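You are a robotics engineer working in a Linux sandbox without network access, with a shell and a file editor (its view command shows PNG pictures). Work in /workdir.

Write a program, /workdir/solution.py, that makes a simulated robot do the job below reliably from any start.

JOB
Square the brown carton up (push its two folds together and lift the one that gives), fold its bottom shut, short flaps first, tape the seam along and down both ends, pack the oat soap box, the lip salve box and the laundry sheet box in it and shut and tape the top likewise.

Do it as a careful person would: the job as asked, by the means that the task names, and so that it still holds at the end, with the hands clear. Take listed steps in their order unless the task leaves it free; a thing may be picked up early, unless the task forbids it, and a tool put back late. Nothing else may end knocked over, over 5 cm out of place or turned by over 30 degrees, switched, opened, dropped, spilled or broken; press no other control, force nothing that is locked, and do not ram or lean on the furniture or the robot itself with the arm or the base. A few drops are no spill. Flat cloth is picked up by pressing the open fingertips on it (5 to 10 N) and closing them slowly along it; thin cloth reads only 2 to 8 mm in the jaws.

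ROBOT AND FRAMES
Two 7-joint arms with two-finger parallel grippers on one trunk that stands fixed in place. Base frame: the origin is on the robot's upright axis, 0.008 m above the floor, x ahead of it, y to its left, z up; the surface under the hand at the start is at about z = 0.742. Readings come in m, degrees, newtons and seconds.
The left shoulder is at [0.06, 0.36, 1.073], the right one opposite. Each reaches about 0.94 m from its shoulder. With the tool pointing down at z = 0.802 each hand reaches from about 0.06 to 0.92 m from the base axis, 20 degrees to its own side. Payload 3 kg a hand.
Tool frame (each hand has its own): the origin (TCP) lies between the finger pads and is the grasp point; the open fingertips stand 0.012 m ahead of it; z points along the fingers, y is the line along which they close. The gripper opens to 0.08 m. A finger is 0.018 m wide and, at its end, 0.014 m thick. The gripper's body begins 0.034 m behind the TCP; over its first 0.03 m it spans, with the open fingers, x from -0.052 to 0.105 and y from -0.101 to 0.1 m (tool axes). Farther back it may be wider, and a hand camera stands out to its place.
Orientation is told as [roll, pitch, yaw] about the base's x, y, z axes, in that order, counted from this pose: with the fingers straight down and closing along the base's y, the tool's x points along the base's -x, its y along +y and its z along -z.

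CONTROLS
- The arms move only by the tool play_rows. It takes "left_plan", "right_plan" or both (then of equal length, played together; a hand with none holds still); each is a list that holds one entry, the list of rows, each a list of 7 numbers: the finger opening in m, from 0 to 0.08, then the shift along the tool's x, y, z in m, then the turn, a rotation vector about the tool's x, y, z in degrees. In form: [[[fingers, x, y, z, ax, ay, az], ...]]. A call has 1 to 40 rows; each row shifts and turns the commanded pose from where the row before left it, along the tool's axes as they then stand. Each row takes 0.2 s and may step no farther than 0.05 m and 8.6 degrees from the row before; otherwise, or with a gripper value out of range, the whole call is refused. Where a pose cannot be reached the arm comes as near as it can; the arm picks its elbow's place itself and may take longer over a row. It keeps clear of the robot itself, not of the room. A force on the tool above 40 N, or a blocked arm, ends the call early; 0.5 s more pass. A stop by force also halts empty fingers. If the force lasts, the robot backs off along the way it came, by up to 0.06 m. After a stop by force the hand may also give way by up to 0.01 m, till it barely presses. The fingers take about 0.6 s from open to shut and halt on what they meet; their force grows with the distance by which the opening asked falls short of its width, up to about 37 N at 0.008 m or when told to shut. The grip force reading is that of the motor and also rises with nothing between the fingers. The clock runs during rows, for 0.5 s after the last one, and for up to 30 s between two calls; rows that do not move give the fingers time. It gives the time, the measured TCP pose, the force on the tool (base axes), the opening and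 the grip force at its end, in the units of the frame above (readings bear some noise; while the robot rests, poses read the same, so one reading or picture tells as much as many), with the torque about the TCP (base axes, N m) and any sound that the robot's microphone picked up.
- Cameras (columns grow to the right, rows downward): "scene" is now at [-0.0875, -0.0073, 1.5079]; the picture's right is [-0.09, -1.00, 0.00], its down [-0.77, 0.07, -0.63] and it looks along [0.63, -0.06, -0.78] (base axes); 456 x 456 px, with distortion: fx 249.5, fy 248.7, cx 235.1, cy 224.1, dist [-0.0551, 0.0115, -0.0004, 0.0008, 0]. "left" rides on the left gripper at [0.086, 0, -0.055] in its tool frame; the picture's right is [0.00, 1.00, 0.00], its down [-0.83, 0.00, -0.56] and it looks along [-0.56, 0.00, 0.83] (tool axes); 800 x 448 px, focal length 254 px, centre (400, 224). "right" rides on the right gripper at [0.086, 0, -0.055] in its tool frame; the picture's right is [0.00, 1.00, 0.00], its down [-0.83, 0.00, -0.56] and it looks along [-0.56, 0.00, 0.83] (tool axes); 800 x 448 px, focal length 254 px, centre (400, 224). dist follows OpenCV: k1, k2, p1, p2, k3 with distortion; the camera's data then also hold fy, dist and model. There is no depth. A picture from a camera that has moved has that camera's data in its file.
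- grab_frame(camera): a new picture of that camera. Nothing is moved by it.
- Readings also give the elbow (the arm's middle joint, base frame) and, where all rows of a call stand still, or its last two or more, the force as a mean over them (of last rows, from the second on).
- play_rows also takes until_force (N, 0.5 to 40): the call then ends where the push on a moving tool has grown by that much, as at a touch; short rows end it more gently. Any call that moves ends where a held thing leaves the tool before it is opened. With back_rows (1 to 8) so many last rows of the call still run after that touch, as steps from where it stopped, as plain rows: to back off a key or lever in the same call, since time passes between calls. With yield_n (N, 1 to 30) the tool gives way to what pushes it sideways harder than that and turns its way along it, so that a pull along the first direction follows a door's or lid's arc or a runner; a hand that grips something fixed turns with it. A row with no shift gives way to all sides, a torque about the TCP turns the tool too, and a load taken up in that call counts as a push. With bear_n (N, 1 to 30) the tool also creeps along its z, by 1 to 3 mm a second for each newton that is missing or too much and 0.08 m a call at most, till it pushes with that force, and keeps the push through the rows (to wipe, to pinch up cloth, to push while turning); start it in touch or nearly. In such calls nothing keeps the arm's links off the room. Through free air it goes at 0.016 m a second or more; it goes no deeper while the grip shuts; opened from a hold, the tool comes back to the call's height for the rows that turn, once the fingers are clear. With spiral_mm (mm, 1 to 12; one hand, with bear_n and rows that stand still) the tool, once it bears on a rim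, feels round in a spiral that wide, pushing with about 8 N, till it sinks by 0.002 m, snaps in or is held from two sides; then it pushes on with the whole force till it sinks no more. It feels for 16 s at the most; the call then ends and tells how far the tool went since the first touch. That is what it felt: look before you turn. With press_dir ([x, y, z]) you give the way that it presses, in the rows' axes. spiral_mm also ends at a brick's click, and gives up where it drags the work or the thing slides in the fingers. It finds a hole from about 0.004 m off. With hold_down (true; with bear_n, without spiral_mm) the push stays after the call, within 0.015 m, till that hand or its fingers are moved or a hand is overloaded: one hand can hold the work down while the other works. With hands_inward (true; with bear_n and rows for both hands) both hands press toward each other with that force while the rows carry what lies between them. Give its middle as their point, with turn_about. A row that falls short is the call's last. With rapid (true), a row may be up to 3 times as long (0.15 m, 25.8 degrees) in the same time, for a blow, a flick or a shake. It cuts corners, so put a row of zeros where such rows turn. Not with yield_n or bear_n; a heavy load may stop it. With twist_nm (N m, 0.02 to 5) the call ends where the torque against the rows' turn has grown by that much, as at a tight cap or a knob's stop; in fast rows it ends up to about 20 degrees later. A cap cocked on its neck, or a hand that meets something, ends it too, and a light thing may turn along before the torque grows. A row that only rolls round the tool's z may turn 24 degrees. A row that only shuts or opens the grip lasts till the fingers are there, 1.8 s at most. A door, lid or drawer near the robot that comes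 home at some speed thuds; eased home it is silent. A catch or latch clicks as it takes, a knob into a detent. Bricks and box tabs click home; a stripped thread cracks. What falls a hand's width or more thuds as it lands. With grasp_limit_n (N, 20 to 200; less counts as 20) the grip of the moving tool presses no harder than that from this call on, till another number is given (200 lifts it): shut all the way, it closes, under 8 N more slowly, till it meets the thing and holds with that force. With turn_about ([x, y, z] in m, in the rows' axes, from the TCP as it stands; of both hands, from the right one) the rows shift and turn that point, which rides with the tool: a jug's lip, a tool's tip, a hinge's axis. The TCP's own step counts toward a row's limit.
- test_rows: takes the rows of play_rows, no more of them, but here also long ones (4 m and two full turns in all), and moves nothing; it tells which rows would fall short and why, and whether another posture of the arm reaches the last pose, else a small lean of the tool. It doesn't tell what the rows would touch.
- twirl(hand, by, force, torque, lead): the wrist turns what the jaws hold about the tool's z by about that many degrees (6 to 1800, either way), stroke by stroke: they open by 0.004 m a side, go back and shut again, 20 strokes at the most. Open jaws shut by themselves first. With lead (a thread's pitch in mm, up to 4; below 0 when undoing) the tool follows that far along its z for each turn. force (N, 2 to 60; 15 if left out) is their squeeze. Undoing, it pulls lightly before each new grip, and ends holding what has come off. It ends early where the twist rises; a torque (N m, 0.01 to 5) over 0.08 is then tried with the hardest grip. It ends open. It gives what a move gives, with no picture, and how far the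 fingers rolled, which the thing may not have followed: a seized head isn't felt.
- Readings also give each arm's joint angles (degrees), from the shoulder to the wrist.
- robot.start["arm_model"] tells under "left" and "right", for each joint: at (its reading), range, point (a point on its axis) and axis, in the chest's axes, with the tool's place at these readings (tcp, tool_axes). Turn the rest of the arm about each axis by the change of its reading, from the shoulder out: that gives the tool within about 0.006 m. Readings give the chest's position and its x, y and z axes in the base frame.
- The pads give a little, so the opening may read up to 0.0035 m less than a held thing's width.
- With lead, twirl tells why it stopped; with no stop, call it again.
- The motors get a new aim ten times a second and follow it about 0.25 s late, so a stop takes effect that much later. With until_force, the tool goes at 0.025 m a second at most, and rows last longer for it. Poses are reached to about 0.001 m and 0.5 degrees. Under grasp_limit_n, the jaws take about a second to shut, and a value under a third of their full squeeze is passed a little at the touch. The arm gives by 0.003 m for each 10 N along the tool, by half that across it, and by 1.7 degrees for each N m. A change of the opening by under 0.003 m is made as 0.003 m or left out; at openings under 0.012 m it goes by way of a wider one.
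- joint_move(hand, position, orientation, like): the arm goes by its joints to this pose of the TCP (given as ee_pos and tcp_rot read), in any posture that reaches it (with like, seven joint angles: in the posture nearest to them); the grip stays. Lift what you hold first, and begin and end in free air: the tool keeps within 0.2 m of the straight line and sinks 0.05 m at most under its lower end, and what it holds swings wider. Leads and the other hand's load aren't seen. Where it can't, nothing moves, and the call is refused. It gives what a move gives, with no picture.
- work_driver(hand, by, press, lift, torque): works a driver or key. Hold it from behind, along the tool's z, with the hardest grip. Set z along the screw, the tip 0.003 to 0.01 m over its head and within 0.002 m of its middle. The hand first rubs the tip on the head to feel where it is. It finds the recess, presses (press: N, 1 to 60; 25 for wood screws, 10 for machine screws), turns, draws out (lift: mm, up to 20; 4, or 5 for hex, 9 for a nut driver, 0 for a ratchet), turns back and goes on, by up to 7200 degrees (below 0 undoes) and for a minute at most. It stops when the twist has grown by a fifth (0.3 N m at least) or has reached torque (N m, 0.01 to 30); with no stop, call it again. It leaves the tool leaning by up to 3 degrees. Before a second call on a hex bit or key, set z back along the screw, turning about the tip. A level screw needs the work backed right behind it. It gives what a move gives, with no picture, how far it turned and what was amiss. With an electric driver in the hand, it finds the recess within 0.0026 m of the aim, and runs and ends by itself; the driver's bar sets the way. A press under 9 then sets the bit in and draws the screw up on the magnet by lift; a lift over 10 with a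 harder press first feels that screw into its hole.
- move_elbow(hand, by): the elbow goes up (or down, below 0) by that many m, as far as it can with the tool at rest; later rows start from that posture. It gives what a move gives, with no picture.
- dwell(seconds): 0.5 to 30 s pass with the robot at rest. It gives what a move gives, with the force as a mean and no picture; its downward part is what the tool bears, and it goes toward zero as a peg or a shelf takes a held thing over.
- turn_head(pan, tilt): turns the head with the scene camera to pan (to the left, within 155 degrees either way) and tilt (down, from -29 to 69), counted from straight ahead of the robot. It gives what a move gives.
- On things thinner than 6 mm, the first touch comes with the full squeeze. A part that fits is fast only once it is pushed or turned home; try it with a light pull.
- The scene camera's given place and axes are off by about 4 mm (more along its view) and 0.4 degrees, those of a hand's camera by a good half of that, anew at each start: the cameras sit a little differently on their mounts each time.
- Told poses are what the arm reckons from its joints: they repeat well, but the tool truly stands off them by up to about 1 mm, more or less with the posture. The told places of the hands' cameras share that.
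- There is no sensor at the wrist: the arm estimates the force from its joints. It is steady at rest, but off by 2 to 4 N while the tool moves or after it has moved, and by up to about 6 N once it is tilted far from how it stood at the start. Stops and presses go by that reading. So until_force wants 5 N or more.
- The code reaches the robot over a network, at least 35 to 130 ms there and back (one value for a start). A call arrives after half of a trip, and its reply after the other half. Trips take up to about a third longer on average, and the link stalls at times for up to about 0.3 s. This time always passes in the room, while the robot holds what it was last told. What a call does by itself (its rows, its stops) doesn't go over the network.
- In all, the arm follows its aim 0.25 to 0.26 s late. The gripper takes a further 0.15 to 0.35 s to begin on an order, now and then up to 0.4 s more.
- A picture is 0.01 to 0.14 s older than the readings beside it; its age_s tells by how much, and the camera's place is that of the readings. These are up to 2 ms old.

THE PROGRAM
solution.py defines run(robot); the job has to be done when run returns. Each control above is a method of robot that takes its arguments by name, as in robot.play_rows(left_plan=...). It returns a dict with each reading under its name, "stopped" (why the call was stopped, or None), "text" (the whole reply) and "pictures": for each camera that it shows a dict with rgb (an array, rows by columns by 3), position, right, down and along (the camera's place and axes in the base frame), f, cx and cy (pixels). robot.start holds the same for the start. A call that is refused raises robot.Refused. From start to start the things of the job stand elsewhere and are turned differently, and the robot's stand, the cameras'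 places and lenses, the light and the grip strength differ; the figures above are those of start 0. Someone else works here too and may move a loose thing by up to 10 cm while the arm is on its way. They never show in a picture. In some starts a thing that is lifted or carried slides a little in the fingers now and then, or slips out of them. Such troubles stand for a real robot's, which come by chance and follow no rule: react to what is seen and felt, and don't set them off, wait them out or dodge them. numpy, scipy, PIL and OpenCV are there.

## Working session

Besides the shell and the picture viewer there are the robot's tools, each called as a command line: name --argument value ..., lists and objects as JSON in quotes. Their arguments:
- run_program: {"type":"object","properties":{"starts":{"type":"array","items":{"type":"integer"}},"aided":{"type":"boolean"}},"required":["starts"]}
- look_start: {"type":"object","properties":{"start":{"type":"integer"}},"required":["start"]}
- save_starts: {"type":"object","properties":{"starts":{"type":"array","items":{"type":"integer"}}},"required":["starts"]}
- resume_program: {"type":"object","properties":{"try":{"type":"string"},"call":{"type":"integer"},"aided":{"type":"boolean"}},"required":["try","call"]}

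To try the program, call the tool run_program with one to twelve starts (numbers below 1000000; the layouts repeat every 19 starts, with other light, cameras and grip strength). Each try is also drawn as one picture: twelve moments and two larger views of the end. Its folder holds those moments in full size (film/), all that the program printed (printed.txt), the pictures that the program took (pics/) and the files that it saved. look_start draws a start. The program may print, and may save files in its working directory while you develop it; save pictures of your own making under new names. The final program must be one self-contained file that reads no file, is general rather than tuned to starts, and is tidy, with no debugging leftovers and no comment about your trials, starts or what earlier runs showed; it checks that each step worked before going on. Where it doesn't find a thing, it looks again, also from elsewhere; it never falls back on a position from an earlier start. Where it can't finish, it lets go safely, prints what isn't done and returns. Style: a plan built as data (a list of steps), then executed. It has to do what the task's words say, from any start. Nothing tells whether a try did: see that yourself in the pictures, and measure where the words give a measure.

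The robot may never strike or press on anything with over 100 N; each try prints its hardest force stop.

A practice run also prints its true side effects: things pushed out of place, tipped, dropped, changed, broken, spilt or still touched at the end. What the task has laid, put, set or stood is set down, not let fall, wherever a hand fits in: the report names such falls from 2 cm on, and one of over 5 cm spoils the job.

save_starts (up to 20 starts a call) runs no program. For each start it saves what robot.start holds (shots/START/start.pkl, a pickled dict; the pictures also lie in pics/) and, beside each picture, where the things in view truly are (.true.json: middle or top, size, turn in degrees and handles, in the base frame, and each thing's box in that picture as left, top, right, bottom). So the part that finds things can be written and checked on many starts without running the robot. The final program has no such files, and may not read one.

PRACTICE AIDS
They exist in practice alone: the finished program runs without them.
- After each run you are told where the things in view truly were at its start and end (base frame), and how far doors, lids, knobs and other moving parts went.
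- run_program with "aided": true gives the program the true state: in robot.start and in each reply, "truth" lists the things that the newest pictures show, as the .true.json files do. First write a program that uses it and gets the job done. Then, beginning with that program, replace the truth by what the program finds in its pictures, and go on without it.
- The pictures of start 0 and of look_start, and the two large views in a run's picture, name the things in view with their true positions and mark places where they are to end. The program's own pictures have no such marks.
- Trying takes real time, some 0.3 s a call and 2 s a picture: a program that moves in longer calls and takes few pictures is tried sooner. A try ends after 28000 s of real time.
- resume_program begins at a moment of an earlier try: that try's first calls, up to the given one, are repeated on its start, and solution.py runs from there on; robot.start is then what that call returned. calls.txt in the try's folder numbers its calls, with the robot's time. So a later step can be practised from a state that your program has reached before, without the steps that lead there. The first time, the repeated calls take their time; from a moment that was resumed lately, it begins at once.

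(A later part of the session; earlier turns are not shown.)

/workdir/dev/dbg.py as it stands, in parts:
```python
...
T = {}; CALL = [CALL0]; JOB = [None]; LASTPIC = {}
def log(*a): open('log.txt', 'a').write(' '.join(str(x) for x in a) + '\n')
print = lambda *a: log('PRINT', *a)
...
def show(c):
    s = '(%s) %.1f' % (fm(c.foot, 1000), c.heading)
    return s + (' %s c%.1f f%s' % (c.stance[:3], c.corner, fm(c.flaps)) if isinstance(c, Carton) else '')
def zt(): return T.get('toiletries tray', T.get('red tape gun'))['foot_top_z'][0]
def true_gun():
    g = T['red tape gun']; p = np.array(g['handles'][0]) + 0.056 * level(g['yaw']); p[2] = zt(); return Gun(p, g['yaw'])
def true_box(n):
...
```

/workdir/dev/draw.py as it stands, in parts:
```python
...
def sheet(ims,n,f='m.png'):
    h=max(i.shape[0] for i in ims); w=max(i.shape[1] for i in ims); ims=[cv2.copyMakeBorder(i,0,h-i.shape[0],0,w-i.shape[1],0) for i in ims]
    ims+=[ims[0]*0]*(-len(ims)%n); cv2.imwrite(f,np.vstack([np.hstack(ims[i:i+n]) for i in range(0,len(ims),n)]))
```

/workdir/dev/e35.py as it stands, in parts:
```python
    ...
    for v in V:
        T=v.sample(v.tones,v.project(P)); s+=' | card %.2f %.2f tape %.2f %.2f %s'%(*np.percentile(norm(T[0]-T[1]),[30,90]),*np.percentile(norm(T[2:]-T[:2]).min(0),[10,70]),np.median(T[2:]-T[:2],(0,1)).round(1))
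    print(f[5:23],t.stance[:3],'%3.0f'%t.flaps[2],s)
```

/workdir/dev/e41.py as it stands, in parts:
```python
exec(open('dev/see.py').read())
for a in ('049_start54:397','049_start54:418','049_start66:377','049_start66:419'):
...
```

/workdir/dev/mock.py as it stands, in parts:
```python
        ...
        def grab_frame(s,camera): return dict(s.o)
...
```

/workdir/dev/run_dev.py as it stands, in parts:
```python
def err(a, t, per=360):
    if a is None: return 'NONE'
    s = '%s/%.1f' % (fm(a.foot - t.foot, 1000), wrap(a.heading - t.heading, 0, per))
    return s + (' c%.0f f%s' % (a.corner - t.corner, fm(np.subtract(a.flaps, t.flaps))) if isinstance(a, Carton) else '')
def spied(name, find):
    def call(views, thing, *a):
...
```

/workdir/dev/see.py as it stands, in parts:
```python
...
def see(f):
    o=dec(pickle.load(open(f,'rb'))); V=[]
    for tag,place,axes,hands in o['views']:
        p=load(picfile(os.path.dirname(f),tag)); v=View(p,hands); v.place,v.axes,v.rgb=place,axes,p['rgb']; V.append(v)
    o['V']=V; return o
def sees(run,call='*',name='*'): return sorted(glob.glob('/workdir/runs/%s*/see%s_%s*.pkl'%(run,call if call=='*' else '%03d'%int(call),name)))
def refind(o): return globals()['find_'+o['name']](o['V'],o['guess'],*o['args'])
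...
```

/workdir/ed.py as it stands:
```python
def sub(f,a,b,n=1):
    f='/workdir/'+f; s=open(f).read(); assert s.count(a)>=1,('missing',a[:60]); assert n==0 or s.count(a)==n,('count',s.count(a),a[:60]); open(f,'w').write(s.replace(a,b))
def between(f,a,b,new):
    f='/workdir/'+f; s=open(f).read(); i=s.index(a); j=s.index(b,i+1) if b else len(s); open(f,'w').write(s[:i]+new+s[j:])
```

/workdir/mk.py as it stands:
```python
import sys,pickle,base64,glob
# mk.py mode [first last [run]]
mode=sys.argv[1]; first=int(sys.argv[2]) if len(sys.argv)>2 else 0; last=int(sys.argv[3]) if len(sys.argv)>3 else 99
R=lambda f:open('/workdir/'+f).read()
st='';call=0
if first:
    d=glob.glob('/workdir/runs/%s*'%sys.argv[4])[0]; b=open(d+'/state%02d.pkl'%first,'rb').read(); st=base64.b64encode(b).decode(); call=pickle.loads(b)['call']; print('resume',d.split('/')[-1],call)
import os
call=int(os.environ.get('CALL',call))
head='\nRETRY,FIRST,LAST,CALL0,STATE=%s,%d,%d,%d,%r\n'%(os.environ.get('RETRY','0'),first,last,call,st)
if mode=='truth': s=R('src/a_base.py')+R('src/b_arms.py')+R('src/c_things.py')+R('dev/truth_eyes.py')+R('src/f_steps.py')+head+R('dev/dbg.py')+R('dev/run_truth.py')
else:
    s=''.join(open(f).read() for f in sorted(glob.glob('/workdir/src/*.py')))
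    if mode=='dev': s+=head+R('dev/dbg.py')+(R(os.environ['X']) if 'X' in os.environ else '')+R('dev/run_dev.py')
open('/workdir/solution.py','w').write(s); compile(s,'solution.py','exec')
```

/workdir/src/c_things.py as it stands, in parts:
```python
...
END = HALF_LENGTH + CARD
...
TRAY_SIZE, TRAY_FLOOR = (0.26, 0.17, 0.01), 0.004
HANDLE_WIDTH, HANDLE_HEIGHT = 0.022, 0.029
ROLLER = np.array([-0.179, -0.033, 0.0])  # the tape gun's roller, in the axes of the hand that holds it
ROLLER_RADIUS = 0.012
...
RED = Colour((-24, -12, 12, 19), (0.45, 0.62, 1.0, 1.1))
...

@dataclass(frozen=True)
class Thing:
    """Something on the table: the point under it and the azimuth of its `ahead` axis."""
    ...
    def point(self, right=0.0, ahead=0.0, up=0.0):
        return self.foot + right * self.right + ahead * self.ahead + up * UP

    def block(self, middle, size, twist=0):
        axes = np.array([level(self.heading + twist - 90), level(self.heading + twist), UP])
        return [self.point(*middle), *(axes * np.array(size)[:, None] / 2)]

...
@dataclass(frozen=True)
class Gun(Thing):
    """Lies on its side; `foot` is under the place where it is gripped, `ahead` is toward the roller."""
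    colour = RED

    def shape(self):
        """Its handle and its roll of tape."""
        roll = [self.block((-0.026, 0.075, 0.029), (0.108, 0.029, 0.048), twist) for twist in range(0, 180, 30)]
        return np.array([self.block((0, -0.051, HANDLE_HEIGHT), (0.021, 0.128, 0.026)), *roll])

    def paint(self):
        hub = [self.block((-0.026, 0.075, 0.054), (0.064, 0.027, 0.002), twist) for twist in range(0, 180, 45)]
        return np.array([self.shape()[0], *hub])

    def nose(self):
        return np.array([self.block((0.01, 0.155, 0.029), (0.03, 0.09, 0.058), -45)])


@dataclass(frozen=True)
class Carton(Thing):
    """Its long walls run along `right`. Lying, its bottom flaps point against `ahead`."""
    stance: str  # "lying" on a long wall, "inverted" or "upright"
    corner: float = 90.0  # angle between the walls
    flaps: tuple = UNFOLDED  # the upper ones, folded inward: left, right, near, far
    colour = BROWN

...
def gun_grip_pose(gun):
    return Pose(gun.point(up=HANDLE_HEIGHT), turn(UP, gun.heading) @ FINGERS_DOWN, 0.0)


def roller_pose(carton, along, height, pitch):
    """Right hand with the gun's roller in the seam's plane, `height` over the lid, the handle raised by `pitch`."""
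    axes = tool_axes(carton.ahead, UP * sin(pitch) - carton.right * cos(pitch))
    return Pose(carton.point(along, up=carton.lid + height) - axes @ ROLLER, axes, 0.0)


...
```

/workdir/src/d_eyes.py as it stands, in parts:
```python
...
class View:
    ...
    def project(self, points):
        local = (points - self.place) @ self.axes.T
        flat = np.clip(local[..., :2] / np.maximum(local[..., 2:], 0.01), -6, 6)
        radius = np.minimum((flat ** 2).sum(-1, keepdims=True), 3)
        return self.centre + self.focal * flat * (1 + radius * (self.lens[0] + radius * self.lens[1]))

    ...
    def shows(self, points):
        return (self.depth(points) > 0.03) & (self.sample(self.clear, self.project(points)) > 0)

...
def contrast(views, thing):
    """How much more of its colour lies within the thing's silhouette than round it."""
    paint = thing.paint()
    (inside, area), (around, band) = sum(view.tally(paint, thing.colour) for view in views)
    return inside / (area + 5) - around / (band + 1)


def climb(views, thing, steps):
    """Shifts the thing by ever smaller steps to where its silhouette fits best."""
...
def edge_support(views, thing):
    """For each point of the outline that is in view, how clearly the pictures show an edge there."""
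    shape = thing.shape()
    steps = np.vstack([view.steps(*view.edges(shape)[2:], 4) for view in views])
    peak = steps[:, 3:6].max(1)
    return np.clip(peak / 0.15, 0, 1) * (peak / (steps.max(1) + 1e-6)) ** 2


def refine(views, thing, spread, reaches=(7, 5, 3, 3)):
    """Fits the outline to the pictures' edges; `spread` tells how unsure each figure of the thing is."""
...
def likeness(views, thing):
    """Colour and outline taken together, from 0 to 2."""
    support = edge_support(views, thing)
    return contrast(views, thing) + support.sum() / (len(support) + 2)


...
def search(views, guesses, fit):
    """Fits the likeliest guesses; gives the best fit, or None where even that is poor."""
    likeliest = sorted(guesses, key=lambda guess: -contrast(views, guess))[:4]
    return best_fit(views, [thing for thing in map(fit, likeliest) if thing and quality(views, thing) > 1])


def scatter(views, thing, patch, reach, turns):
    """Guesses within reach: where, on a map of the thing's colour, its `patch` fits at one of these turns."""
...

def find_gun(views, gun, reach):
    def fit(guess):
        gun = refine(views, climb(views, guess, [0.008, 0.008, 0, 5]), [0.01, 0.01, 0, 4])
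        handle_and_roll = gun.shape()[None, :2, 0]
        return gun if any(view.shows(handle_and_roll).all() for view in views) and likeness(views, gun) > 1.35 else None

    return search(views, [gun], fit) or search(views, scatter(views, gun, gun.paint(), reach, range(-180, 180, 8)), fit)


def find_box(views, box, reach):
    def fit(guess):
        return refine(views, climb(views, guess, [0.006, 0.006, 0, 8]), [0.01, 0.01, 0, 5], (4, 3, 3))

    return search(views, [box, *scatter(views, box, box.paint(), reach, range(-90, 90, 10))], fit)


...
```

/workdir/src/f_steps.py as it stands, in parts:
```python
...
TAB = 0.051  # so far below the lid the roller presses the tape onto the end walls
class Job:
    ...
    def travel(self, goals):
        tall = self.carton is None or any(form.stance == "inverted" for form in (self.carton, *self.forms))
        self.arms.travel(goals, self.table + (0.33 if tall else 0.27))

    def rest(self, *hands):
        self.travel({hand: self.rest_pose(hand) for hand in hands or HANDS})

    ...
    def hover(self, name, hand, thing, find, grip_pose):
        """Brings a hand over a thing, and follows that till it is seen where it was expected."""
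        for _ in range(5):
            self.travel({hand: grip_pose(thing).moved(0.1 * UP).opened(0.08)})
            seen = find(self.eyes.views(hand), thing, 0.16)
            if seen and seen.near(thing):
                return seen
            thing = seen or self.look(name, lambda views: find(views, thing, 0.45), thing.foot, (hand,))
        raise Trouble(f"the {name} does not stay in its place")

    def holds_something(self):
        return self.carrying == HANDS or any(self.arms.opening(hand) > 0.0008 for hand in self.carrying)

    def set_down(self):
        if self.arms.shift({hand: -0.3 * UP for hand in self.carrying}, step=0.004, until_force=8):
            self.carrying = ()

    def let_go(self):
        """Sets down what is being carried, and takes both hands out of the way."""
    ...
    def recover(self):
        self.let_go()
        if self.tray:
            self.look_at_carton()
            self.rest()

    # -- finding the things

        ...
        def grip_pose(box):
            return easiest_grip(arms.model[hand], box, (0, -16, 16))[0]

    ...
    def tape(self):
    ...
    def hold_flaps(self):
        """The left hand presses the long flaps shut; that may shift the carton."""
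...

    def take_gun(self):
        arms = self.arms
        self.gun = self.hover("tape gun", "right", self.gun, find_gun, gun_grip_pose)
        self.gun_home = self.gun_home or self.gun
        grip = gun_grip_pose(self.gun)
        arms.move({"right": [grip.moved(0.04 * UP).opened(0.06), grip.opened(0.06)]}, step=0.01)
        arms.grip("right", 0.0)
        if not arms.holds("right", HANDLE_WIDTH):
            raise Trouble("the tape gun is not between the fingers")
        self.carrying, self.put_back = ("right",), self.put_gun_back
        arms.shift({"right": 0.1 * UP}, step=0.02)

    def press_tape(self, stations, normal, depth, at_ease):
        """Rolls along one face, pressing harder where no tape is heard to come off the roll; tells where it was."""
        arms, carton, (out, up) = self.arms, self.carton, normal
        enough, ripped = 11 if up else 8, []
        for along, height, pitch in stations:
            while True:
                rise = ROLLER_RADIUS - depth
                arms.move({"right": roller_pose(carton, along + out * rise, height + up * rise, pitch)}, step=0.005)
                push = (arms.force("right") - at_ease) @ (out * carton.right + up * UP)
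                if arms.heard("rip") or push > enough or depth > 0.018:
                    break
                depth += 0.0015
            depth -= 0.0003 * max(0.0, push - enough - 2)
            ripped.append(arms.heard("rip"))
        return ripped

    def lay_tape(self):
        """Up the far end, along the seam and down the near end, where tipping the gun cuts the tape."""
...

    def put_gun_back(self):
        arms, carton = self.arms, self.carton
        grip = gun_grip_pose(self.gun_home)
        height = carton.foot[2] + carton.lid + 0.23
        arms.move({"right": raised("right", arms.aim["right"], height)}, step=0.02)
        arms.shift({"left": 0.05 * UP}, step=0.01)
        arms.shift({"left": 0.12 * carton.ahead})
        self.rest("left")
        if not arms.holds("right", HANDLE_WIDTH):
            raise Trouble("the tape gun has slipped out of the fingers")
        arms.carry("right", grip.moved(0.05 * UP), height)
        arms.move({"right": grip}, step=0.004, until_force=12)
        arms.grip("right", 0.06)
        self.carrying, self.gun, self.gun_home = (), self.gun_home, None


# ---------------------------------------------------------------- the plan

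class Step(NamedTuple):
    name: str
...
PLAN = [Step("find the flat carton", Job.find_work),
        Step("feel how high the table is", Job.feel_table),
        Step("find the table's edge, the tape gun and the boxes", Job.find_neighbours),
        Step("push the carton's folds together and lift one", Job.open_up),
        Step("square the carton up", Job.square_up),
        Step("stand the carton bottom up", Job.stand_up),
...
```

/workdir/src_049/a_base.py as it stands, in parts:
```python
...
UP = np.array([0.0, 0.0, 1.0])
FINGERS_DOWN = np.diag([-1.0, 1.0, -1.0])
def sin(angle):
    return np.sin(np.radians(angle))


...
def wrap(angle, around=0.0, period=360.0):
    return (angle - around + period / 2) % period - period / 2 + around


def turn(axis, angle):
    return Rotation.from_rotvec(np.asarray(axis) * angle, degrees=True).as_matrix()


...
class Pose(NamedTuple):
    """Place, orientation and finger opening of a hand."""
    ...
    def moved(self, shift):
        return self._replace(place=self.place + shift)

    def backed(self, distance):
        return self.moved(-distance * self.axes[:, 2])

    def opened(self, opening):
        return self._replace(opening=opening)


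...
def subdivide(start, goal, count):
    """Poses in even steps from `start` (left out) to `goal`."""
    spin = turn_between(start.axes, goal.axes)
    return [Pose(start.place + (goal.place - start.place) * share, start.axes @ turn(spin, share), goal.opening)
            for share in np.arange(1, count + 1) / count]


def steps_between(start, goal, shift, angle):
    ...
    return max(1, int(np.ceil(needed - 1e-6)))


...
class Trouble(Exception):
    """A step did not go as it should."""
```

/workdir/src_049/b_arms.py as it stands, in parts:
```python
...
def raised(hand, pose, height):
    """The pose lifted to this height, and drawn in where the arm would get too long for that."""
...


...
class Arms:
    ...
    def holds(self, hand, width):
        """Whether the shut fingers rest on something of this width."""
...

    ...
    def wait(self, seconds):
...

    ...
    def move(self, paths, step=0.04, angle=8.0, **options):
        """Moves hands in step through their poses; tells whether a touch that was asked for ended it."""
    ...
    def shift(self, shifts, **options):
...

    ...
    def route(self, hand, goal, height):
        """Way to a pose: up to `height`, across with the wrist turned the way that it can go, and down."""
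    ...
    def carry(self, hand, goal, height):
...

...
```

View /workdir/m.png

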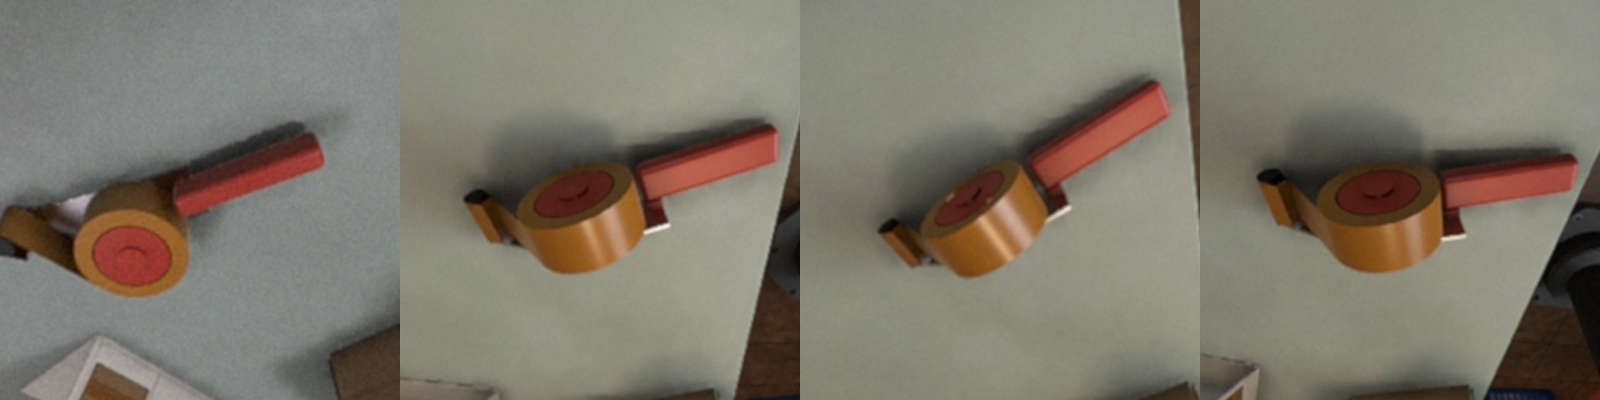

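```bash
cd /workdir && python3 - <<'E'
from ed import *
sub('src/c_things.py','''HANDLE_WIDTH, HANDLE_HEIGHT = 0.022, 0.029
''','''HANDLE_WIDTH = 0.022
GUN_RESTS = {0: (0, 0.029), 90: (6.6, 0.024), 180: (0, 0.029), 270: (21.5, 0.052)}  # by roll: pitch, height of the grip
''')
between('src/c_things.py','class Gun(Thing):','@dataclass(frozen=True)\nclass Carton','''class Gun(Thing):
    """`foot` is under the place where it is gripped, `ahead` is toward the roller."""
    roll: int = 0  # about its handle, from lying on its side plate
    colour = RED

    def posed(self, *blocks):
        pitch, height = GUN_RESTS[self.roll]
        spin, middles = turn(self.right, pitch) @ turn(self.ahead, self.roll), np.eye(4, 1)
        return (np.array(blocks) - middles * self.foot) @ spin.T + middles * self.point(up=height)

    def shape(self):
        """Its handle and its reel of tape."""
        reel = [self.block((-0.026, 0.075, 0), (0.108, 0.029, 0.048), twist) for twist in range(0, 180, 30)]
        return self.posed(self.block((0, -0.051, 0), (0.021, 0.128, 0.026)), *reel)

    def paint(self):
        hub = [self.block((-0.026, 0.075, 0.025), (0.064, 0.027, 0.002), twist) for twist in range(0, 180, 45)]
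        return np.vstack([self.shape()[:1], self.posed(*hub)])[:1 if self.roll else None]

    def nose(self):
        return self.posed(self.block((0.01, 0.155, 0), (0.03, 0.09, 0.058), -45))


''')
sub('src/c_things.py','''    return Pose(gun.point(up=HANDLE_HEIGHT), turn(UP, gun.heading) @ FINGERS_DOWN, 0.0)
''','''    return Pose(gun.point(up=GUN_RESTS[gun.roll][1]), turn(UP, gun.heading) @ FINGERS_DOWN, 0.0)


def gun_stand_pose(gun):
    """The hand that took the gun with its side plate up, now holding it with the reel's rim over the table."""
    return Pose(gun.point(-0.06, 0.06, 0.135), turn(gun.right, -35) @ turn(gun.ahead, 82) @ gun_grip_pose(gun).axes, 0.0)
''')
between('src/d_eyes.py','def find_gun','def find_box','''def find_gun(views, gun, reach):
    def fit(guess):
        gun = refine(views, climb(views, guess, [0.008, 0.008, 0, 5]), [0.01, 0.01, 0, 4])
        handle_and_reel = gun.shape()[None, :2, 0]
        return gun if any(view.shows(handle_and_reel).all() for view in views) and likeness(views, gun) > 1.35 else None

    forms = [replace(gun, roll=roll) for roll in GUN_RESTS]
    fits = (search(views, scatter(views, form, form.paint(), reach, range(first, first + 180, 8)), fit)
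            for form in forms for first in (-90, 90))
    return search(views, [gun], fit) or max(filter(None, fits), key=partial(likeness, views), default=None)


''')
between('src/f_steps.py','    def take_gun','    def press_tape','''    def take_gun(self):
        """A gun that has fallen and rolled over is first brought onto its side plate again."""
        arms = self.arms
        for _ in range(5):
            gun = self.gun = self.hover("tape gun", "right", self.gun, find_gun, gun_grip_pose)
            self.gun_home = self.gun_home or replace(gun, roll=0)
            if gun.roll % 180:
                self.topple("right", gun.shape()[1, 0] + 0.045 * UP, -sin(gun.roll) * gun.right)
                continue
            grip = gun_grip_pose(gun)
            arms.move({"right": [grip.moved(0.04 * UP).opened(0.06), grip.opened(0.06)]}, step=0.01)
            arms.grip("right", 0.0)
            if not arms.holds("right", HANDLE_WIDTH):
                raise Trouble("the tape gun is not between the fingers")
            self.carrying, self.put_back = ("right",), self.set_down if gun.roll else self.put_gun_back
            arms.shift({"right": 0.1 * UP}, step=0.02)
            if not gun.roll:
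                return
            self.stand_gun_up()
        raise Trouble("the tape gun does not come to lie on its side plate")

    def stand_gun_up(self):
        arms = self.arms
        arms.carry("right", gun_stand_pose(self.gun_home), self.table + 0.2)
        self.set_down()
        arms.grip("right", 0.08)
        arms.move({"right": arms.aim["right"].backed(0.12)}, step=0.01)

''')
between('src/f_steps.py','    def put_gun_back','# ---------------------------------------------------------------- the plan','''    def put_gun_back(self):
        arms, carton = self.arms, self.carton
        arms.move({"right": raised("right", arms.aim["right"], self.table + carton.lid + 0.23)}, step=0.02)
        arms.shift({"left": 0.05 * UP}, step=0.01)
        arms.shift({"left": 0.12 * carton.ahead})
        self.rest("left")
        self.lay_gun_down()

    def lay_gun_down(self):
        arms, grip = self.arms, gun_grip_pose(self.gun_home)
        if not arms.holds("right", HANDLE_WIDTH):
            raise Trouble("the tape gun has slipped out of the fingers")
        arms.carry("right", grip.moved(0.05 * UP), arms.aim["right"].place[2])
        arms.move({"right": grip}, step=0.004, until_force=12)
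        arms.grip("right", 0.06)
        self.carrying, self.gun, self.gun_home = (), self.gun_home, None


''')
sub('src/f_steps.py','''        self.let_go()
        if self.tray:
''','''        self.let_go()
        if self.gun_home:
            self.take_gun()
            self.lay_gun_down()
        if self.tray:
''')
sub('src/f_steps.py','''    def holds_something(self):''','''    def topple(self, hand, point, way):
        """Pushes over what stands on its edge, with the fingertips passing through this point."""
        pose = Pose(point, FINGERS_DOWN, 0.0)
        self.travel({hand: pose.moved(-0.07 * way)})
        self.arms.move({hand: pose.moved(0.04 * way)}, step=0.008)

    def holds_something(self):''')
sub('src/f_steps.py','grip_pose(thing).moved(0.1 * UP)','grip_pose(thing).moved(0.115 * UP)')
E
cat > dev/e42.py <<'E'
exec(open('dev/see.py').read())
for a in sys.argv[1:]:
  for f in sees(*a.split(':')):
    o=see(f); V=o['V']; t=o['true']; gun=o['guess']; t0=time.time()
    print(f[14:-4],o['args'],'true',(t.foot*1000).round(),t.heading,getattr(t,'roll',''),end=' ')
    r=refind(o); print('->',r and ((r.foot*1000).round(),round(r.heading),r.roll),'%.1fs'%(time.time()-t0))
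    out=[]
    for roll in GUN_RESTS:
        form=replace(gun,roll=roll)
        G=[g for first in (-90,90) for g in sorted(scatter(V,form,form.paint(),o['args'][0],range(first,first+180,8)),key=lambda g:-contrast(V,g))[:4]]
        G=[refine(V, climb(V, g, [0.008, 0.008, 0, 5]), [0.01, 0.01, 0, 4]) for g in G]
        if G: g=max(G,key=partial(likeness,V)); s=edge_support(V,g); out.append('%d: c%.2f s%.2f n%d h%.0f'%(roll,contrast(V,g),s.mean(),len(s),wrap(g.heading)))
    print('     ',' | '.join(out))
E
OMP_NUM_THREADS=1 python3 dev/e42.py 049_start51:157:gun 049_start51:160:gun 049_start51:162:gun 049_start51:165:gun 049_start51:128:gun 049_start51:12:gun 049_start53:133:gun 049_start53:136:gun 049_start53:12:gun 049_start53:15:gun 046_start45:160:gun 046_start45:163:gun
```

```text
049_start51/see157_gun33 (0.16,) true [ 563. -715.  751.] 6.0 0 -> None 1.2s
      0: c0.92 s0.89 n20 h-176 | 90: c0.93 s0.88 n22 h-178 | 180: c0.92 s0.89 n20 h-176 | 270: c0.90 s0.94 n21 h176
049_start51/see160_gun34 (0.45,) true [ 563. -715.  751.] 6.0 0 -> (array([ 565., -714.,  752.]), 5, 90) 1.3s
      0: c0.46 s0.48 n67 h-0 | 90: c0.77 s0.97 n64 h5 | 180: c0.75 s0.60 n67 h8 | 270: c0.73 s0.64 n64 h-2
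049_start51/see162_gun35 (0.45,) true [ 563. -715.  751.] 6.0 0 -> (array([ 566., -714.,  752.]), 5, 90) 1.3s
      0: c0.44 s0.61 n64 h9 | 90: c0.79 s0.96 n66 h5 | 180: c0.71 s0.50 n67 h-175 | 270: c0.58 s0.77 n68 h6
049_start51/see165_gun36 (0.45,) true [ 563. -715.  751.] 6.0 0 -> (array([ 564., -714.,  752.]), 5, 90) 1.3s
      0: c0.47 s0.44 n66 h0 | 90: c0.78 s0.97 n68 h5 | 180: c0.73 s0.66 n61 h-173 | 270: c0.69 s0.57 n68 h-162
049_start51/see128_gun28 (0.16,) true [ 598. -679.  751.] -14.0 0 -> (array([ 600., -678.,  752.]), -14, 0) 0.0s
      0: c0.92 s0.99 n24 h166 | 90: c0.81 s0.82 n26 h164 | 180: c0.92 s0.99 n24 h166 | 270: c0.70 s0.65 n29 h163
049_start51/see012_gun2 (0.5,) true [ 598. -679.  751.] -14.0 0 -> (array([ 602., -680.,  752.]), -14, 0) 0.0s
      0: c0.80 s0.96 n60 h-14 | 90: c0.67 s0.54 n51 h-12 | 180: c0.75 s0.64 n61 h-14 | 270: c0.60 s0.58 n54 h-8
049_start53/see133_gun29 (0.16,) true [ 810. -579.  758.] -7.0 0 -> (array([ 810., -579.,  758.]), -6, 0) 0.0s
      0: c0.76 s0.99 n24 h173 | 90: c0.75 s0.78 n16 h174 | 180: c0.83 s0.94 n14 h173 | 270: c0.69 s0.60 n14 h175
049_start53/see136_gun30 (0.45,) true [ 810. -579.  758.] -7.0 0 -> (array([ 811., -578.,  758.]), -7, 0) 0.0s
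      0: c0.78 s0.93 n63 h-7 | 90: c0.65 s0.72 n64 h-11 | 180: c0.71 s0.59 n66 h-6 | 270: c0.67 s0.62 n68 h-19
049_start53/see012_gun2 (0.5,) true [ 810. -579.  758.] -7.0 0 -> (array([ 814., -578.,  758.]), -7, 0) 1.4s
      0: c0.58 s0.96 n65 h-7 | 90: c0.43 s0.68 n62 h-8 | 180: c0.51 s0.61 n65 h-7 | 270: c0.36 s0.66 n62 h-10
049_start53/see015_gun3 (0.5,) true [ 810. -579.  758.] -7.0 0 -> (array([ 809., -577.,  758.]), -6, 0) 1.3s
      0: c0.81 s0.94 n65 h-6 | 90: c0.67 s0.77 n64 h-10 | 180: c0.72 s0.62 n67 h-5 | 270: c0.71 s0.63 n67 h-25
046_start45/see160_gun33 (0.16,) true [ 762. -538.  751.] 25.0 0 -> None 1.1s
      0: c0.82 s0.97 n46 h25 | 90: c0.71 s0.77 n43 h26 | 180: c0.80 s0.64 n50 h25 | 270: c0.57 s0.64 n40 h25
046_start45/see163_gun34 (0.45,) true [ 762. -538.  751.] 25.0 0 -> (array([ 762., -537.,  751.]), 25, 0) 1.4s
      0: c0.84 s0.97 n60 h25 | 90: c0.76 s0.68 n68 h22 | 180: c0.81 s0.59 n66 h25 | 270: c0.73 s0.53 n65 h13
```

```bash
cd /workdir && python3 - <<'E'
from ed import *
sub('src/d_eyes.py','''        handle_and_reel = gun.shape()[None, :2, 0]
        return gun if any(view.shows(handle_and_reel).all() for view in views) and likeness(views, gun) > 1.35 else None
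''','''        whole = any(view.shows(gun.shape()[None, :2, 0]).all() for view in views)
        return gun if whole and contrast(views, gun) > 0.4 and edge_support(views, gun).mean() > 0.8 else None
''')
sub('dev/dbg.py',"return Gun(p, g['yaw'])","return Gun(p, g['yaw'], 0 if g['tilt'] < 45 else 180 if g['tilt'] > 135 else 90 if g['handles'][0][2] - zt() < 0.024 else 270)")
sub('dev/dbg.py',"if isinstance(c, Carton) else '')\ndef zt","if isinstance(c, Carton) else ' roll %d' % c.roll if isinstance(c, Gun) else '')\ndef zt")
sub('dev/dbg.py',"if isinstance(a, Carton) else '')\ndef spied","if isinstance(a, Carton) else ' ROLL %d' % a.roll if isinstance(a, Gun) and a.roll != t.roll else '')\ndef spied")
E
cat > dev/x5.py <<'E'
def _g(tag):
    g = T['red tape gun']; log('NOTE', tag, 'gun', g['centre'], g['yaw'], g['tilt'], g['handles'])
def _x(self):
    arms = self.arms
    for share in (0.0, 0.3, 0.45, 0.6, 0.1, 0.75, 0.9):
        self.hold_flaps(); self.take_gun(); carton = self.carton
        track = [arms.aim['right']]
        for p in arms.route("right", roller_pose(carton, END + 0.03, -TAB, 80), carton.foot[2] + carton.lid + 0.21):
            track += subdivide(track[-1], p, steps_between(track[-1], p, 0.04, 8))
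        n = int(share * (len(track) - 1))
        arms.move({'right': track[:n + 1]}); arms.grip('right', 0.05); arms.wait(1); arms.grip('right', 0)
        arms.robot.grab_frame(camera='scene'); _g('dropped %.2f' % share)
        try: self.recover()
        except Trouble as e: log('TROUBLE', e); self.recover()
        arms.robot.grab_frame(camera='scene'); _g('after')
PLAN[8] = Step('x', _x)
E
X=dev/x5.py python3 mk.py dev 8 8 049_start55
```

```text
resume 049_start55 115Traceback (most recent call last):
  File "<stdin>", line 9, in <module>
  File "/workdir/ed.py", line 2, in sub
    f='/workdir/'+f; s=open(f).read(); assert s.count(a)>=1,('missing',a[:60]); assert n==0 or s.count(a)==n,('count',s.count(a),a[:60]); open(f,'w').write(s.replace(a,b))
                                              ^^^^^^^^^^^^^
AssertionError: ('missing', "if isinstance(a, Carton) else '')\ndef spied")
```

```bash
cd /workdir && python3 - <<'E'
from ed import *
sub('dev/run_dev.py',"if isinstance(a, Carton) else '')\ndef spied","if isinstance(a, Carton) else ' ROLL %d' % a.roll if isinstance(a, Gun) and a.roll != t.roll else '')\ndef spied")
E
X=dev/x5.py python3 mk.py dev 8 8 049_start55
```

```text
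resume 049_start55 115
```

resume_program --try "049_start55" --call 115 --aided true

```text
start 55: the program ran to its end; ended at 448 s after 145 calls; force stops 0; side effects: none; picture: runs/050_start55/film.png
truly, at the start (base frame, m): oat soap box middle [0.641, 0.201, 0.768], turned -175.0 degrees; brown carton inside top [0.514, -0.201, 0.827], turned -61.0 degrees; lip salve box middle [0.643, 0.118, 0.763], turned 176.0 degrees; laundry sheet box middle [0.645, 0.038, 0.767], turned -177.0 degrees; toiletries tray middle [0.643, 0.122, 0.753], turned -179.0 degrees; brown carton back bottom flap middle [0.547, -0.354, 0.759], turned to 0.0 degrees (shut 90.0, open 0.0); brown carton back wall middle [0.625, -0.311, 0.759], turned to 178.0 degrees (shut 90.0, open 0.0); orange t-shirt middle [0.918, 0.257, 0.784], its own corners (two of the hem, then the upper outer ends) [[0.923, 0.177, 0.754], [0.914, 0.25, 0.754], [1.016, 0.306, 0.753], [0.841, 0.201, 0.753]], the middle of its top edge [0.94, 0.341, 0.757], 21% lying open; washing tub middle [0.927, 0.254, 0.783], turned -90.0 degrees; brown carton front bottom flap middle [0.475, -0.222, 0.75], turned to 0.0 degrees (shut 90.0, open 0.0); brown carton back top flap middle [0.703, -0.269, 0.759], turned to 0.0 degrees (shut 90.0, open 0.0); brown carton left bottom flap middle [0.462, -0.189, 0.756], turned to 0.0 degrees (shut 90.0, open 0.0); brown carton left top flap middle [0.611, -0.108, 0.756], turned to 0.0 degrees (shut 90.0, open 0.0); brown carton left wall middle [0.536, -0.149, 0.756], turned to 2.0 degrees (shut 90.0, open 0.0); brown carton front top flap middle [0.631, -0.137, 0.75], turned to 0.0 degrees (shut 90.0, open 0.0); red tape gun middle [0.642, -0.607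, 0.777], turned 17.0 degrees
truly, at the end (base frame, m): brown carton middle [0.536, -0.195, 0.875], turned -20.0 degrees; oat soap box middle [0.641, 0.201, 0.768], turned -175.0 degrees; brown carton inside top [0.562, -0.123, 0.919], turned -20.0 degrees; lip salve box middle [0.643, 0.118, 0.763], turned 176.0 degrees; laundry sheet box middle [0.645, 0.038, 0.767], turned -177.0 degrees; brown carton back bottom flap middle [0.584, -0.081, 0.948], turned to 53.3 degrees (shut 90.0, open 0.0); red tape gun middle [0.58, -0.408, 0.776], turned 97.0 degrees; brown carton left bottom flap middle [0.496, -0.1, 0.922], turned to 88.8 degrees (shut 90.0, open 0.0); brown carton left wall middle [0.46, -0.086, 0.875], turned to 87.5 degrees (shut 90.0, open 0.0); brown carton back wall middle [0.594, -0.053, 0.875], turned to 92.5 degrees (shut 90.0, open 0.0); toiletries tray middle [0.643, 0.122, 0.753], turned -179.0 degrees; brown carton front bottom flap middle [0.547, -0.166, 0.948], turned to 53.1 degrees (shut 90.0, open 0.0)
truly, parts that move: brown carton back bottom flap turns from 90 (shut) to 0 (open) degrees: 0 at the start, -0.6 to 90.3 on the way, 53.3 at the end; brown carton back wall turns from 90 (shut) to 0 (open) degrees: 178 at the start, 46.2 to 178 on the way, 92.5 at the end; brown carton front bottom flap turns from 90 (shut) to 0 (open) degrees: 0 at the start, -0.2 to 90.3 on the way, 53.1 at the end; brown carton back top flap turns from 90 (shut) to 0 (open) degrees: 0 at the start, 0 to 0.8 on the way, 0.8 at the end; brown carton left bottom flap turns from 90 (shut) to 0 (open) degrees: 0 at the start, 0 to 143.4 on the way, 88.8 at the end; brown carton left top flap turns from 90 (shut) to 0 (open) degrees: 0 at the start, 0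 to 0.1 on the way, 0.1 at the end; brown carton left wall turns from 90 (shut) to 0 (open) degrees: 2 at the start, 2 to 133.8 on the way, 87.5 at the end; brown carton front top flap turns from 90 (shut) to 0 (open) degrees: 0 at the start, 0 to 1.9 on the way, 1.3 at the end
```

```bash
cd /workdir && grep -v "^ [0-9]" runs/050_start55/log.txt | grep -v "carton r" | cut -c1-170; grep "^ [0-9]" runs/050_start55/log.txt | grep "stopped\|reach" | cut -c1-250
```

```text
STEP 8 x call 115 t238
   SEE 126 gun r0.16 true (611,-634,748) 17.0 roll 0 err -1,-1,1/-0.1 q0.91,0.96
NOTE dropped 0.00 gun [0.621, -0.647, 0.777] 13.0 0 [[0.533, -0.684, 0.777]]
   SEE 144 gun r0.16 true (588,-671,748) 13.0 roll 0 err -0,-2,1/0.2 q0.88,0.96
   SEE 148 gun r0.16 true (588,-671,748) 13.0 roll 0 err 0,-0,1/-0.1 q0.92,0.96
NOTE after gun [0.641, -0.607, 0.777] 17.0 0 [[0.556, -0.651, 0.777]]
   SEE 173 gun r0.16 true (610,-635,748) 17.0 roll 0 err -0,0,1/0.1 q0.92,0.96
NOTE dropped 0.30 gun [0.641, -0.607, 0.777] 17.0 0 [[0.556, -0.651, 0.777]]
   SEE 190 gun r0.16 true (602,-432,748) 101.0 roll 180 err -2,-1,1/-1.9 q0.84,0.92
   SEE 194 gun r0.16 true (599,-433,748) 101.0 roll 180 err NONE 
   SEE 197 gun r0.45 true (597,-434,748) 101.0 roll 180 err NONE 
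   SEE 199 gun r0.45 true (595,-434,748) 101.0 roll 180 err 0,0,1/-1.6 q0.68,0.84
   SEE 202 gun r0.16 true (595,-435,748) 100.0 roll 180 err NONE 
   SEE 205 gun r0.45 true (593,-436,748) 100.0 roll 180 err NONE 
   SEE 207 gun r0.45 true (593,-436,748) 100.0 roll 180 err -1,-0,1/-1.3 q0.68,0.85
   SEE 210 gun r0.16 true (591,-437,748) 100.0 roll 180 err NONE 
   SEE 213 gun r0.45 true (589,-437,748) 100.0 roll 180 err NONE 
   SEE 215 gun r0.45 true (588,-438,748) 100.0 roll 180 err -1,-0,1/-1.0 q0.67,0.82
   SEE 218 gun r0.16 true (589,-439,748) 100.0 roll 180 err NONE 
   SEE 221 gun r0.45 true (587,-439,748) 99.0 roll 180 err 0,-2,1/0.4 q0.67,0.82
TROUBLE the tape gun does not stay in its place
   SEE 228 gun r0.16 true (583,-441,748) 99.0 roll 180 err -2,-1,1/-1.6 q0.80,0.84
   SEE 232 gun r0.16 true (579,-442,748) 99.0 roll 180 err NONE 
   SEE 235 gun r0.45 true (578,-443,748) 98.0 roll 180 err NONE 
   SEE 237 gun r0.45 true (579,-444,748) 98.0 roll 180 err -3,0,1/-1.0 q0.68,0.83
   SEE 240 gun r0.16 true (576,-444,748) 98.0 roll 180 err NONE 
   SEE 243 gun r0.45 true (576,-445,748) 98.0 roll 180 err -0,2,1/0.0 q0.72,0.81
   SEE 246 gun r0.16 true (575,-445,748) 98.0 roll 180 err NONE 
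   SEE 249 gun r0.45 true (573,-445,748) 97.0 roll 180 err -0,1,1/0.7 q0.71,0.81
   SEE 252 gun r0.16 true (572,-445,748) 97.0 roll 180 err NONE 
   SEE 255 gun r0.45 true (569,-446,748) 97.0 roll 180 err NONE 
   SEE 257 gun r0.45 true (568,-447,748) 97.0 roll 180 err -2,0,1/-1.0 q0.63,0.80
TROUBLE 8 #257 _x recover take_gun hover the tape gun does not stay in its place
STOPPED
```

```bash
cd /workdir && OMP_NUM_THREADS=1 python3 dev/see.py 050:190 050:194 050:197 050:199; OMP_NUM_THREADS=1 python3 dev/e42.py 050:194 050:197 050:202 050:205
```

```text
050_start55/see194_gun11 (0.16,) true [ 599. -433.  748.] 101.0 180 -> None 1.0s
      0: c0.87 s1.00 n20 h-79 | 90: c0.76 s0.73 n24 h-80 | 180: c0.87 s1.00 n20 h-79 | 270: c0.68 s0.61 n24 h-81
050_start55/see197_gun12 (0.45,) true [ 597. -434.  748.] 101.0 180 -> None 1.3s
      0: c0.43 s0.49 n64 h100 | 90: c0.59 s0.56 n62 h98 | 180: c0.70 s0.79 n64 h101 | 270: c0.54 s0.53 n56 h101
050_start55/see202_gun14 (0.16,) true [ 595. -435.  748.] 100.0 180 -> None 1.0s
      0: c0.87 s1.00 n20 h-80 | 90: c0.76 s0.75 n22 h-81 | 180: c0.81 s0.85 n22 h-80 | 270: c0.68 s0.58 n48 h99
050_start55/see205_gun15 (0.45,) true [ 593. -436.  748.] 100.0 180 -> None 1.2s
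      0: c0.43 s0.49 n64 h100 | 90: c0.59 s0.57 n62 h98 | 180: c0.69 s0.78 n64 h100 | 270: c0.55 s0.52 n56 h99
```

View /workdir/m.png

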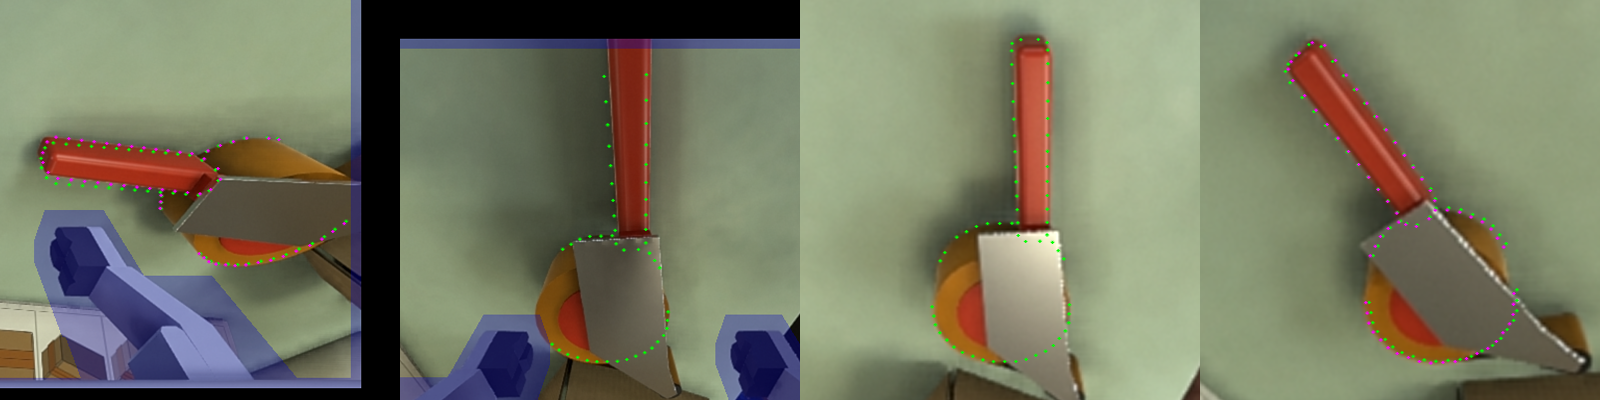

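```bash
cd /workdir && cat > dev/e43.py <<'E'
exec(open('dev/see.py').read())
O=[see(f) for f in sees('050','*','gun')[4:]]
P=dict(cx=-0.007,cy=0.07,w=0.056,l=0.105,tw=0,pitch=0,h=0.029,up=-0.0275)
base=Gun.shape
def shape(s): return np.vstack([base(s),s.posed(s.block((P['cx'],P['cy'],P['up']),(P['w'],P['l'],0.003),P['tw']))])
Gun.shape=shape
def score():
    GUN_RESTS[180]=(P['pitch'],P['h'])
    S=[edge_support(o['V'],refine(o['V'],o['true'],[.003,.003,0,2],(4,3))).mean() for o in O[:12]]
    return np.mean(S),np.min(S)
best=score(); print(best)
for it,k in enumerate((1,0.5)):
  for n,d in dict(pitch=2,h=0.002,cx=0.002,w=0.004,cy=0.003,l=0.006,tw=2).items():
    for sg in (1,-1):
        while True:
            P[n]+=sg*d*k; s=score()
            if s[0]>best[0]+0.0005: best=s
            else: P[n]-=sg*d*k; break
  print(best,{k:round(v,4) for k,v in P.items()})
E
OMP_NUM_THREADS=1 python3 dev/e43.py
```

```text
(np.float32(0.66768104), np.float32(0.58226085))
(np.float32(0.7741658), np.float32(0.703251)) {'cx': -0.011, 'cy': 0.07, 'w': 0.064, 'l': 0.105, 'tw': -4, 'pitch': 2, 'h': 0.029, 'up': -0.0275}
(np.float32(0.81192356), np.float32(0.7706641)) {'cx': -0.008, 'cy': 0.0715, 'w': 0.064, 'l': 0.105, 'tw': -4.0, 'pitch': 2.0, 'h': 0.026, 'up': -0.0275}
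```

```bash
cd /workdir && cat > dev/e44.py <<'E'
exec(open('dev/see.py').read())
ims=[]
for c in (197,199):
    o=see(sees('050',c,'gun')[0]); v=o['V'][0]; g=o['true']
    a=np.arange(-0.13,0.22,0.0005); r=np.arange(-0.07,0.11,0.0005)
    G=g.point(up=0.056)+a[None,:,None]*g.ahead+r[:,None,None]*g.right
    im=cv2.remap(v.rgb[...,::-1],v.project(G).astype(np.float32),None,cv2.INTER_CUBIC).copy()
    for x in range(-120,220,20): cv2.line(im,((x+130)*2,0),((x+130)*2,12),(0,0,0)); cv2.putText(im,str(x),((x+130)*2-12,24),0,0.35,(0,0,0))
    for y in range(-60,110,20): cv2.line(im,(0,(y+70)*2),(700,(y+70)*2),(255,255,0)); cv2.putText(im,str(-y),(0,(y+70)*2-2),0,0.35,(0,0,0))
    ims.append(im)
sheet(ims,2)
E
OMP_NUM_THREADS=1 python3 dev/e44.py; grep -h '"name": "red tape gun"' -A12 runs/050_start55/pics/*true* 2>/dev/null | head -0; ls runs/050_start55/pics | head -3
```

```text
142_right.json
142_right.png
147_left.json
```

View /workdir/m.png

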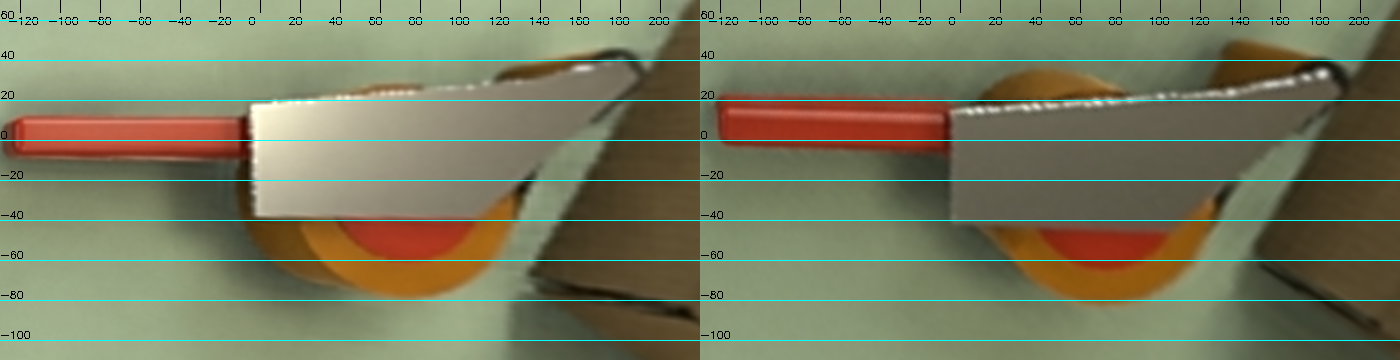

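```bash
cd /workdir && python3 - <<'E'
from ed import *
between('src/c_things.py','''    def shape(self):
        """Its handle and its reel''','    def nose(self)','''    def shape(self):
        """Its handle, its reel of tape and, where that lies on top, its side plate."""
        reel = [self.block((-0.026, 0.075, 0), (0.108, 0.029, 0.048), twist) for twist in range(0, 180, 30)]
        plate = [self.block((-0.009, 0.055, -0.0275), (0.061, 0.118, 0.003), -2),
                 self.block((0.0, 0.133, -0.0275), (0.036, 0.08, 0.003), -42)] * (self.roll == 180)
        return self.posed(self.block((0, -0.051, 0), (0.021, 0.128, 0.026)), *reel, *plate)

    def paint(self):
        hub = [self.block((-0.026, 0.075, 0.025), (0.064, 0.027, 0.002), twist) for twist in range(0, 180, 45)]
        return self.shape()[:1] if self.roll else np.vstack([self.shape()[:1], self.posed(*hub)])

''')
sub('src/c_things.py','''    return Pose(gun.point(up=GUN_RESTS[gun.roll][1]), turn''','''    return Pose(gun.point(0, -0.018 * (gun.roll == 180), GUN_RESTS[gun.roll][1]), turn''')
sub('src/c_things.py','gun.point(-0.06, 0.06, 0.135)','gun.point(-0.04, 0.05, 0.145)')
E
OMP_NUM_THREADS=1 python3 dev/e42.py 050:190 050:194 050:197 050:202 050:205 050:232 050:255
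```

```text
050_start55/see190_gun10 (0.16,) true [ 602. -432.  748.] 101.0 180 -> (array([ 601., -435.,  749.]), 99, 180) 1.1s
      0: c0.49 s0.50 n68 h-82 | 90: c0.82 s0.73 n52 h102 | 180: c0.84 s0.91 n79 h99 | 270: c0.67 s0.37 n50 h108
050_start55/see194_gun11 (0.16,) true [ 599. -433.  748.] 101.0 180 -> None 1.0s
      0: c0.87 s1.00 n20 h-79 | 90: c0.76 s0.73 n24 h-80 | 180: c0.87 s1.00 n20 h-79 | 270: c0.68 s0.61 n24 h-81
050_start55/see197_gun12 (0.45,) true [ 597. -434.  748.] 101.0 180 -> (array([ 596., -435.,  749.]), 100, 180) 0.0s
      0: c0.43 s0.49 n64 h100 | 90: c0.59 s0.56 n62 h98 | 180: c0.69 s0.84 n95 h100 | 270: c0.54 s0.53 n56 h101
050_start55/see202_gun14 (0.16,) true [ 595. -435.  748.] 100.0 180 -> None 1.0s
      0: c0.87 s1.00 n20 h-80 | 90: c0.76 s0.75 n22 h-81 | 180: c0.81 s0.85 n22 h-80 | 270: c0.68 s0.58 n48 h99
050_start55/see205_gun15 (0.45,) true [ 593. -436.  748.] 100.0 180 -> (array([ 593., -437.,  749.]), 100, 180) 0.0s
      0: c0.43 s0.49 n64 h100 | 90: c0.59 s0.57 n62 h98 | 180: c0.69 s0.84 n96 h100 | 270: c0.55 s0.52 n56 h99
050_start55/see232_gun23 (0.16,) true [ 579. -442.  748.] 99.0 180 -> (array([ 578., -443.,  749.]), 98, 180) 0.0s
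      0: c0.87 s1.00 n20 h-81 | 90: c0.77 s0.72 n24 h-83 | 180: c0.87 s1.00 n20 h-82 | 270: c0.69 s0.57 n48 h97
050_start55/see255_gun31 (0.45,) true [ 569. -446.  748.] 97.0 180 -> (array([ 570., -449.,  749.]), 97, 180) 0.0s
      0: c0.43 s0.50 n64 h97 | 90: c0.63 s0.53 n43 h-82 | 180: c0.69 s0.87 n95 h97 | 270: c0.56 s0.53 n60 h96
```

```bash
cd /workdir && cat > dev/e43.py <<'E'
exec(open('dev/see.py').read())
O=[see(f) for f in sees('050','*','gun')[4:]]
for p in (-2,0,2,4):
  for h in (0.024,0.026,0.029):
    GUN_RESTS[180]=(p,h)
    S=[edge_support(o['V'],refine(o['V'],o['true'],[.01,.01,0,4])).mean() for o in O[:14]]
    print(p,h,'%.2f %.2f'%(np.mean(S),np.min(S)),end=' | ')
  print()
E
OMP_NUM_THREADS=1 python3 dev/e43.py
```

```text
-2 0.024 0.79 0.69 | -2 0.026 0.80 0.70 | -2 0.029 0.80 0.71 | 
0 0.024 0.81 0.71 | 0 0.026 0.82 0.73 | 0 0.029 0.83 0.74 | 
2 0.024 0.83 0.72 | 2 0.026 0.84 0.74 | 2 0.029 0.84 0.76 | 
4 0.024 0.83 0.71 | 4 0.026 0.82 0.69 | 4 0.029 0.78 0.66 | 
```

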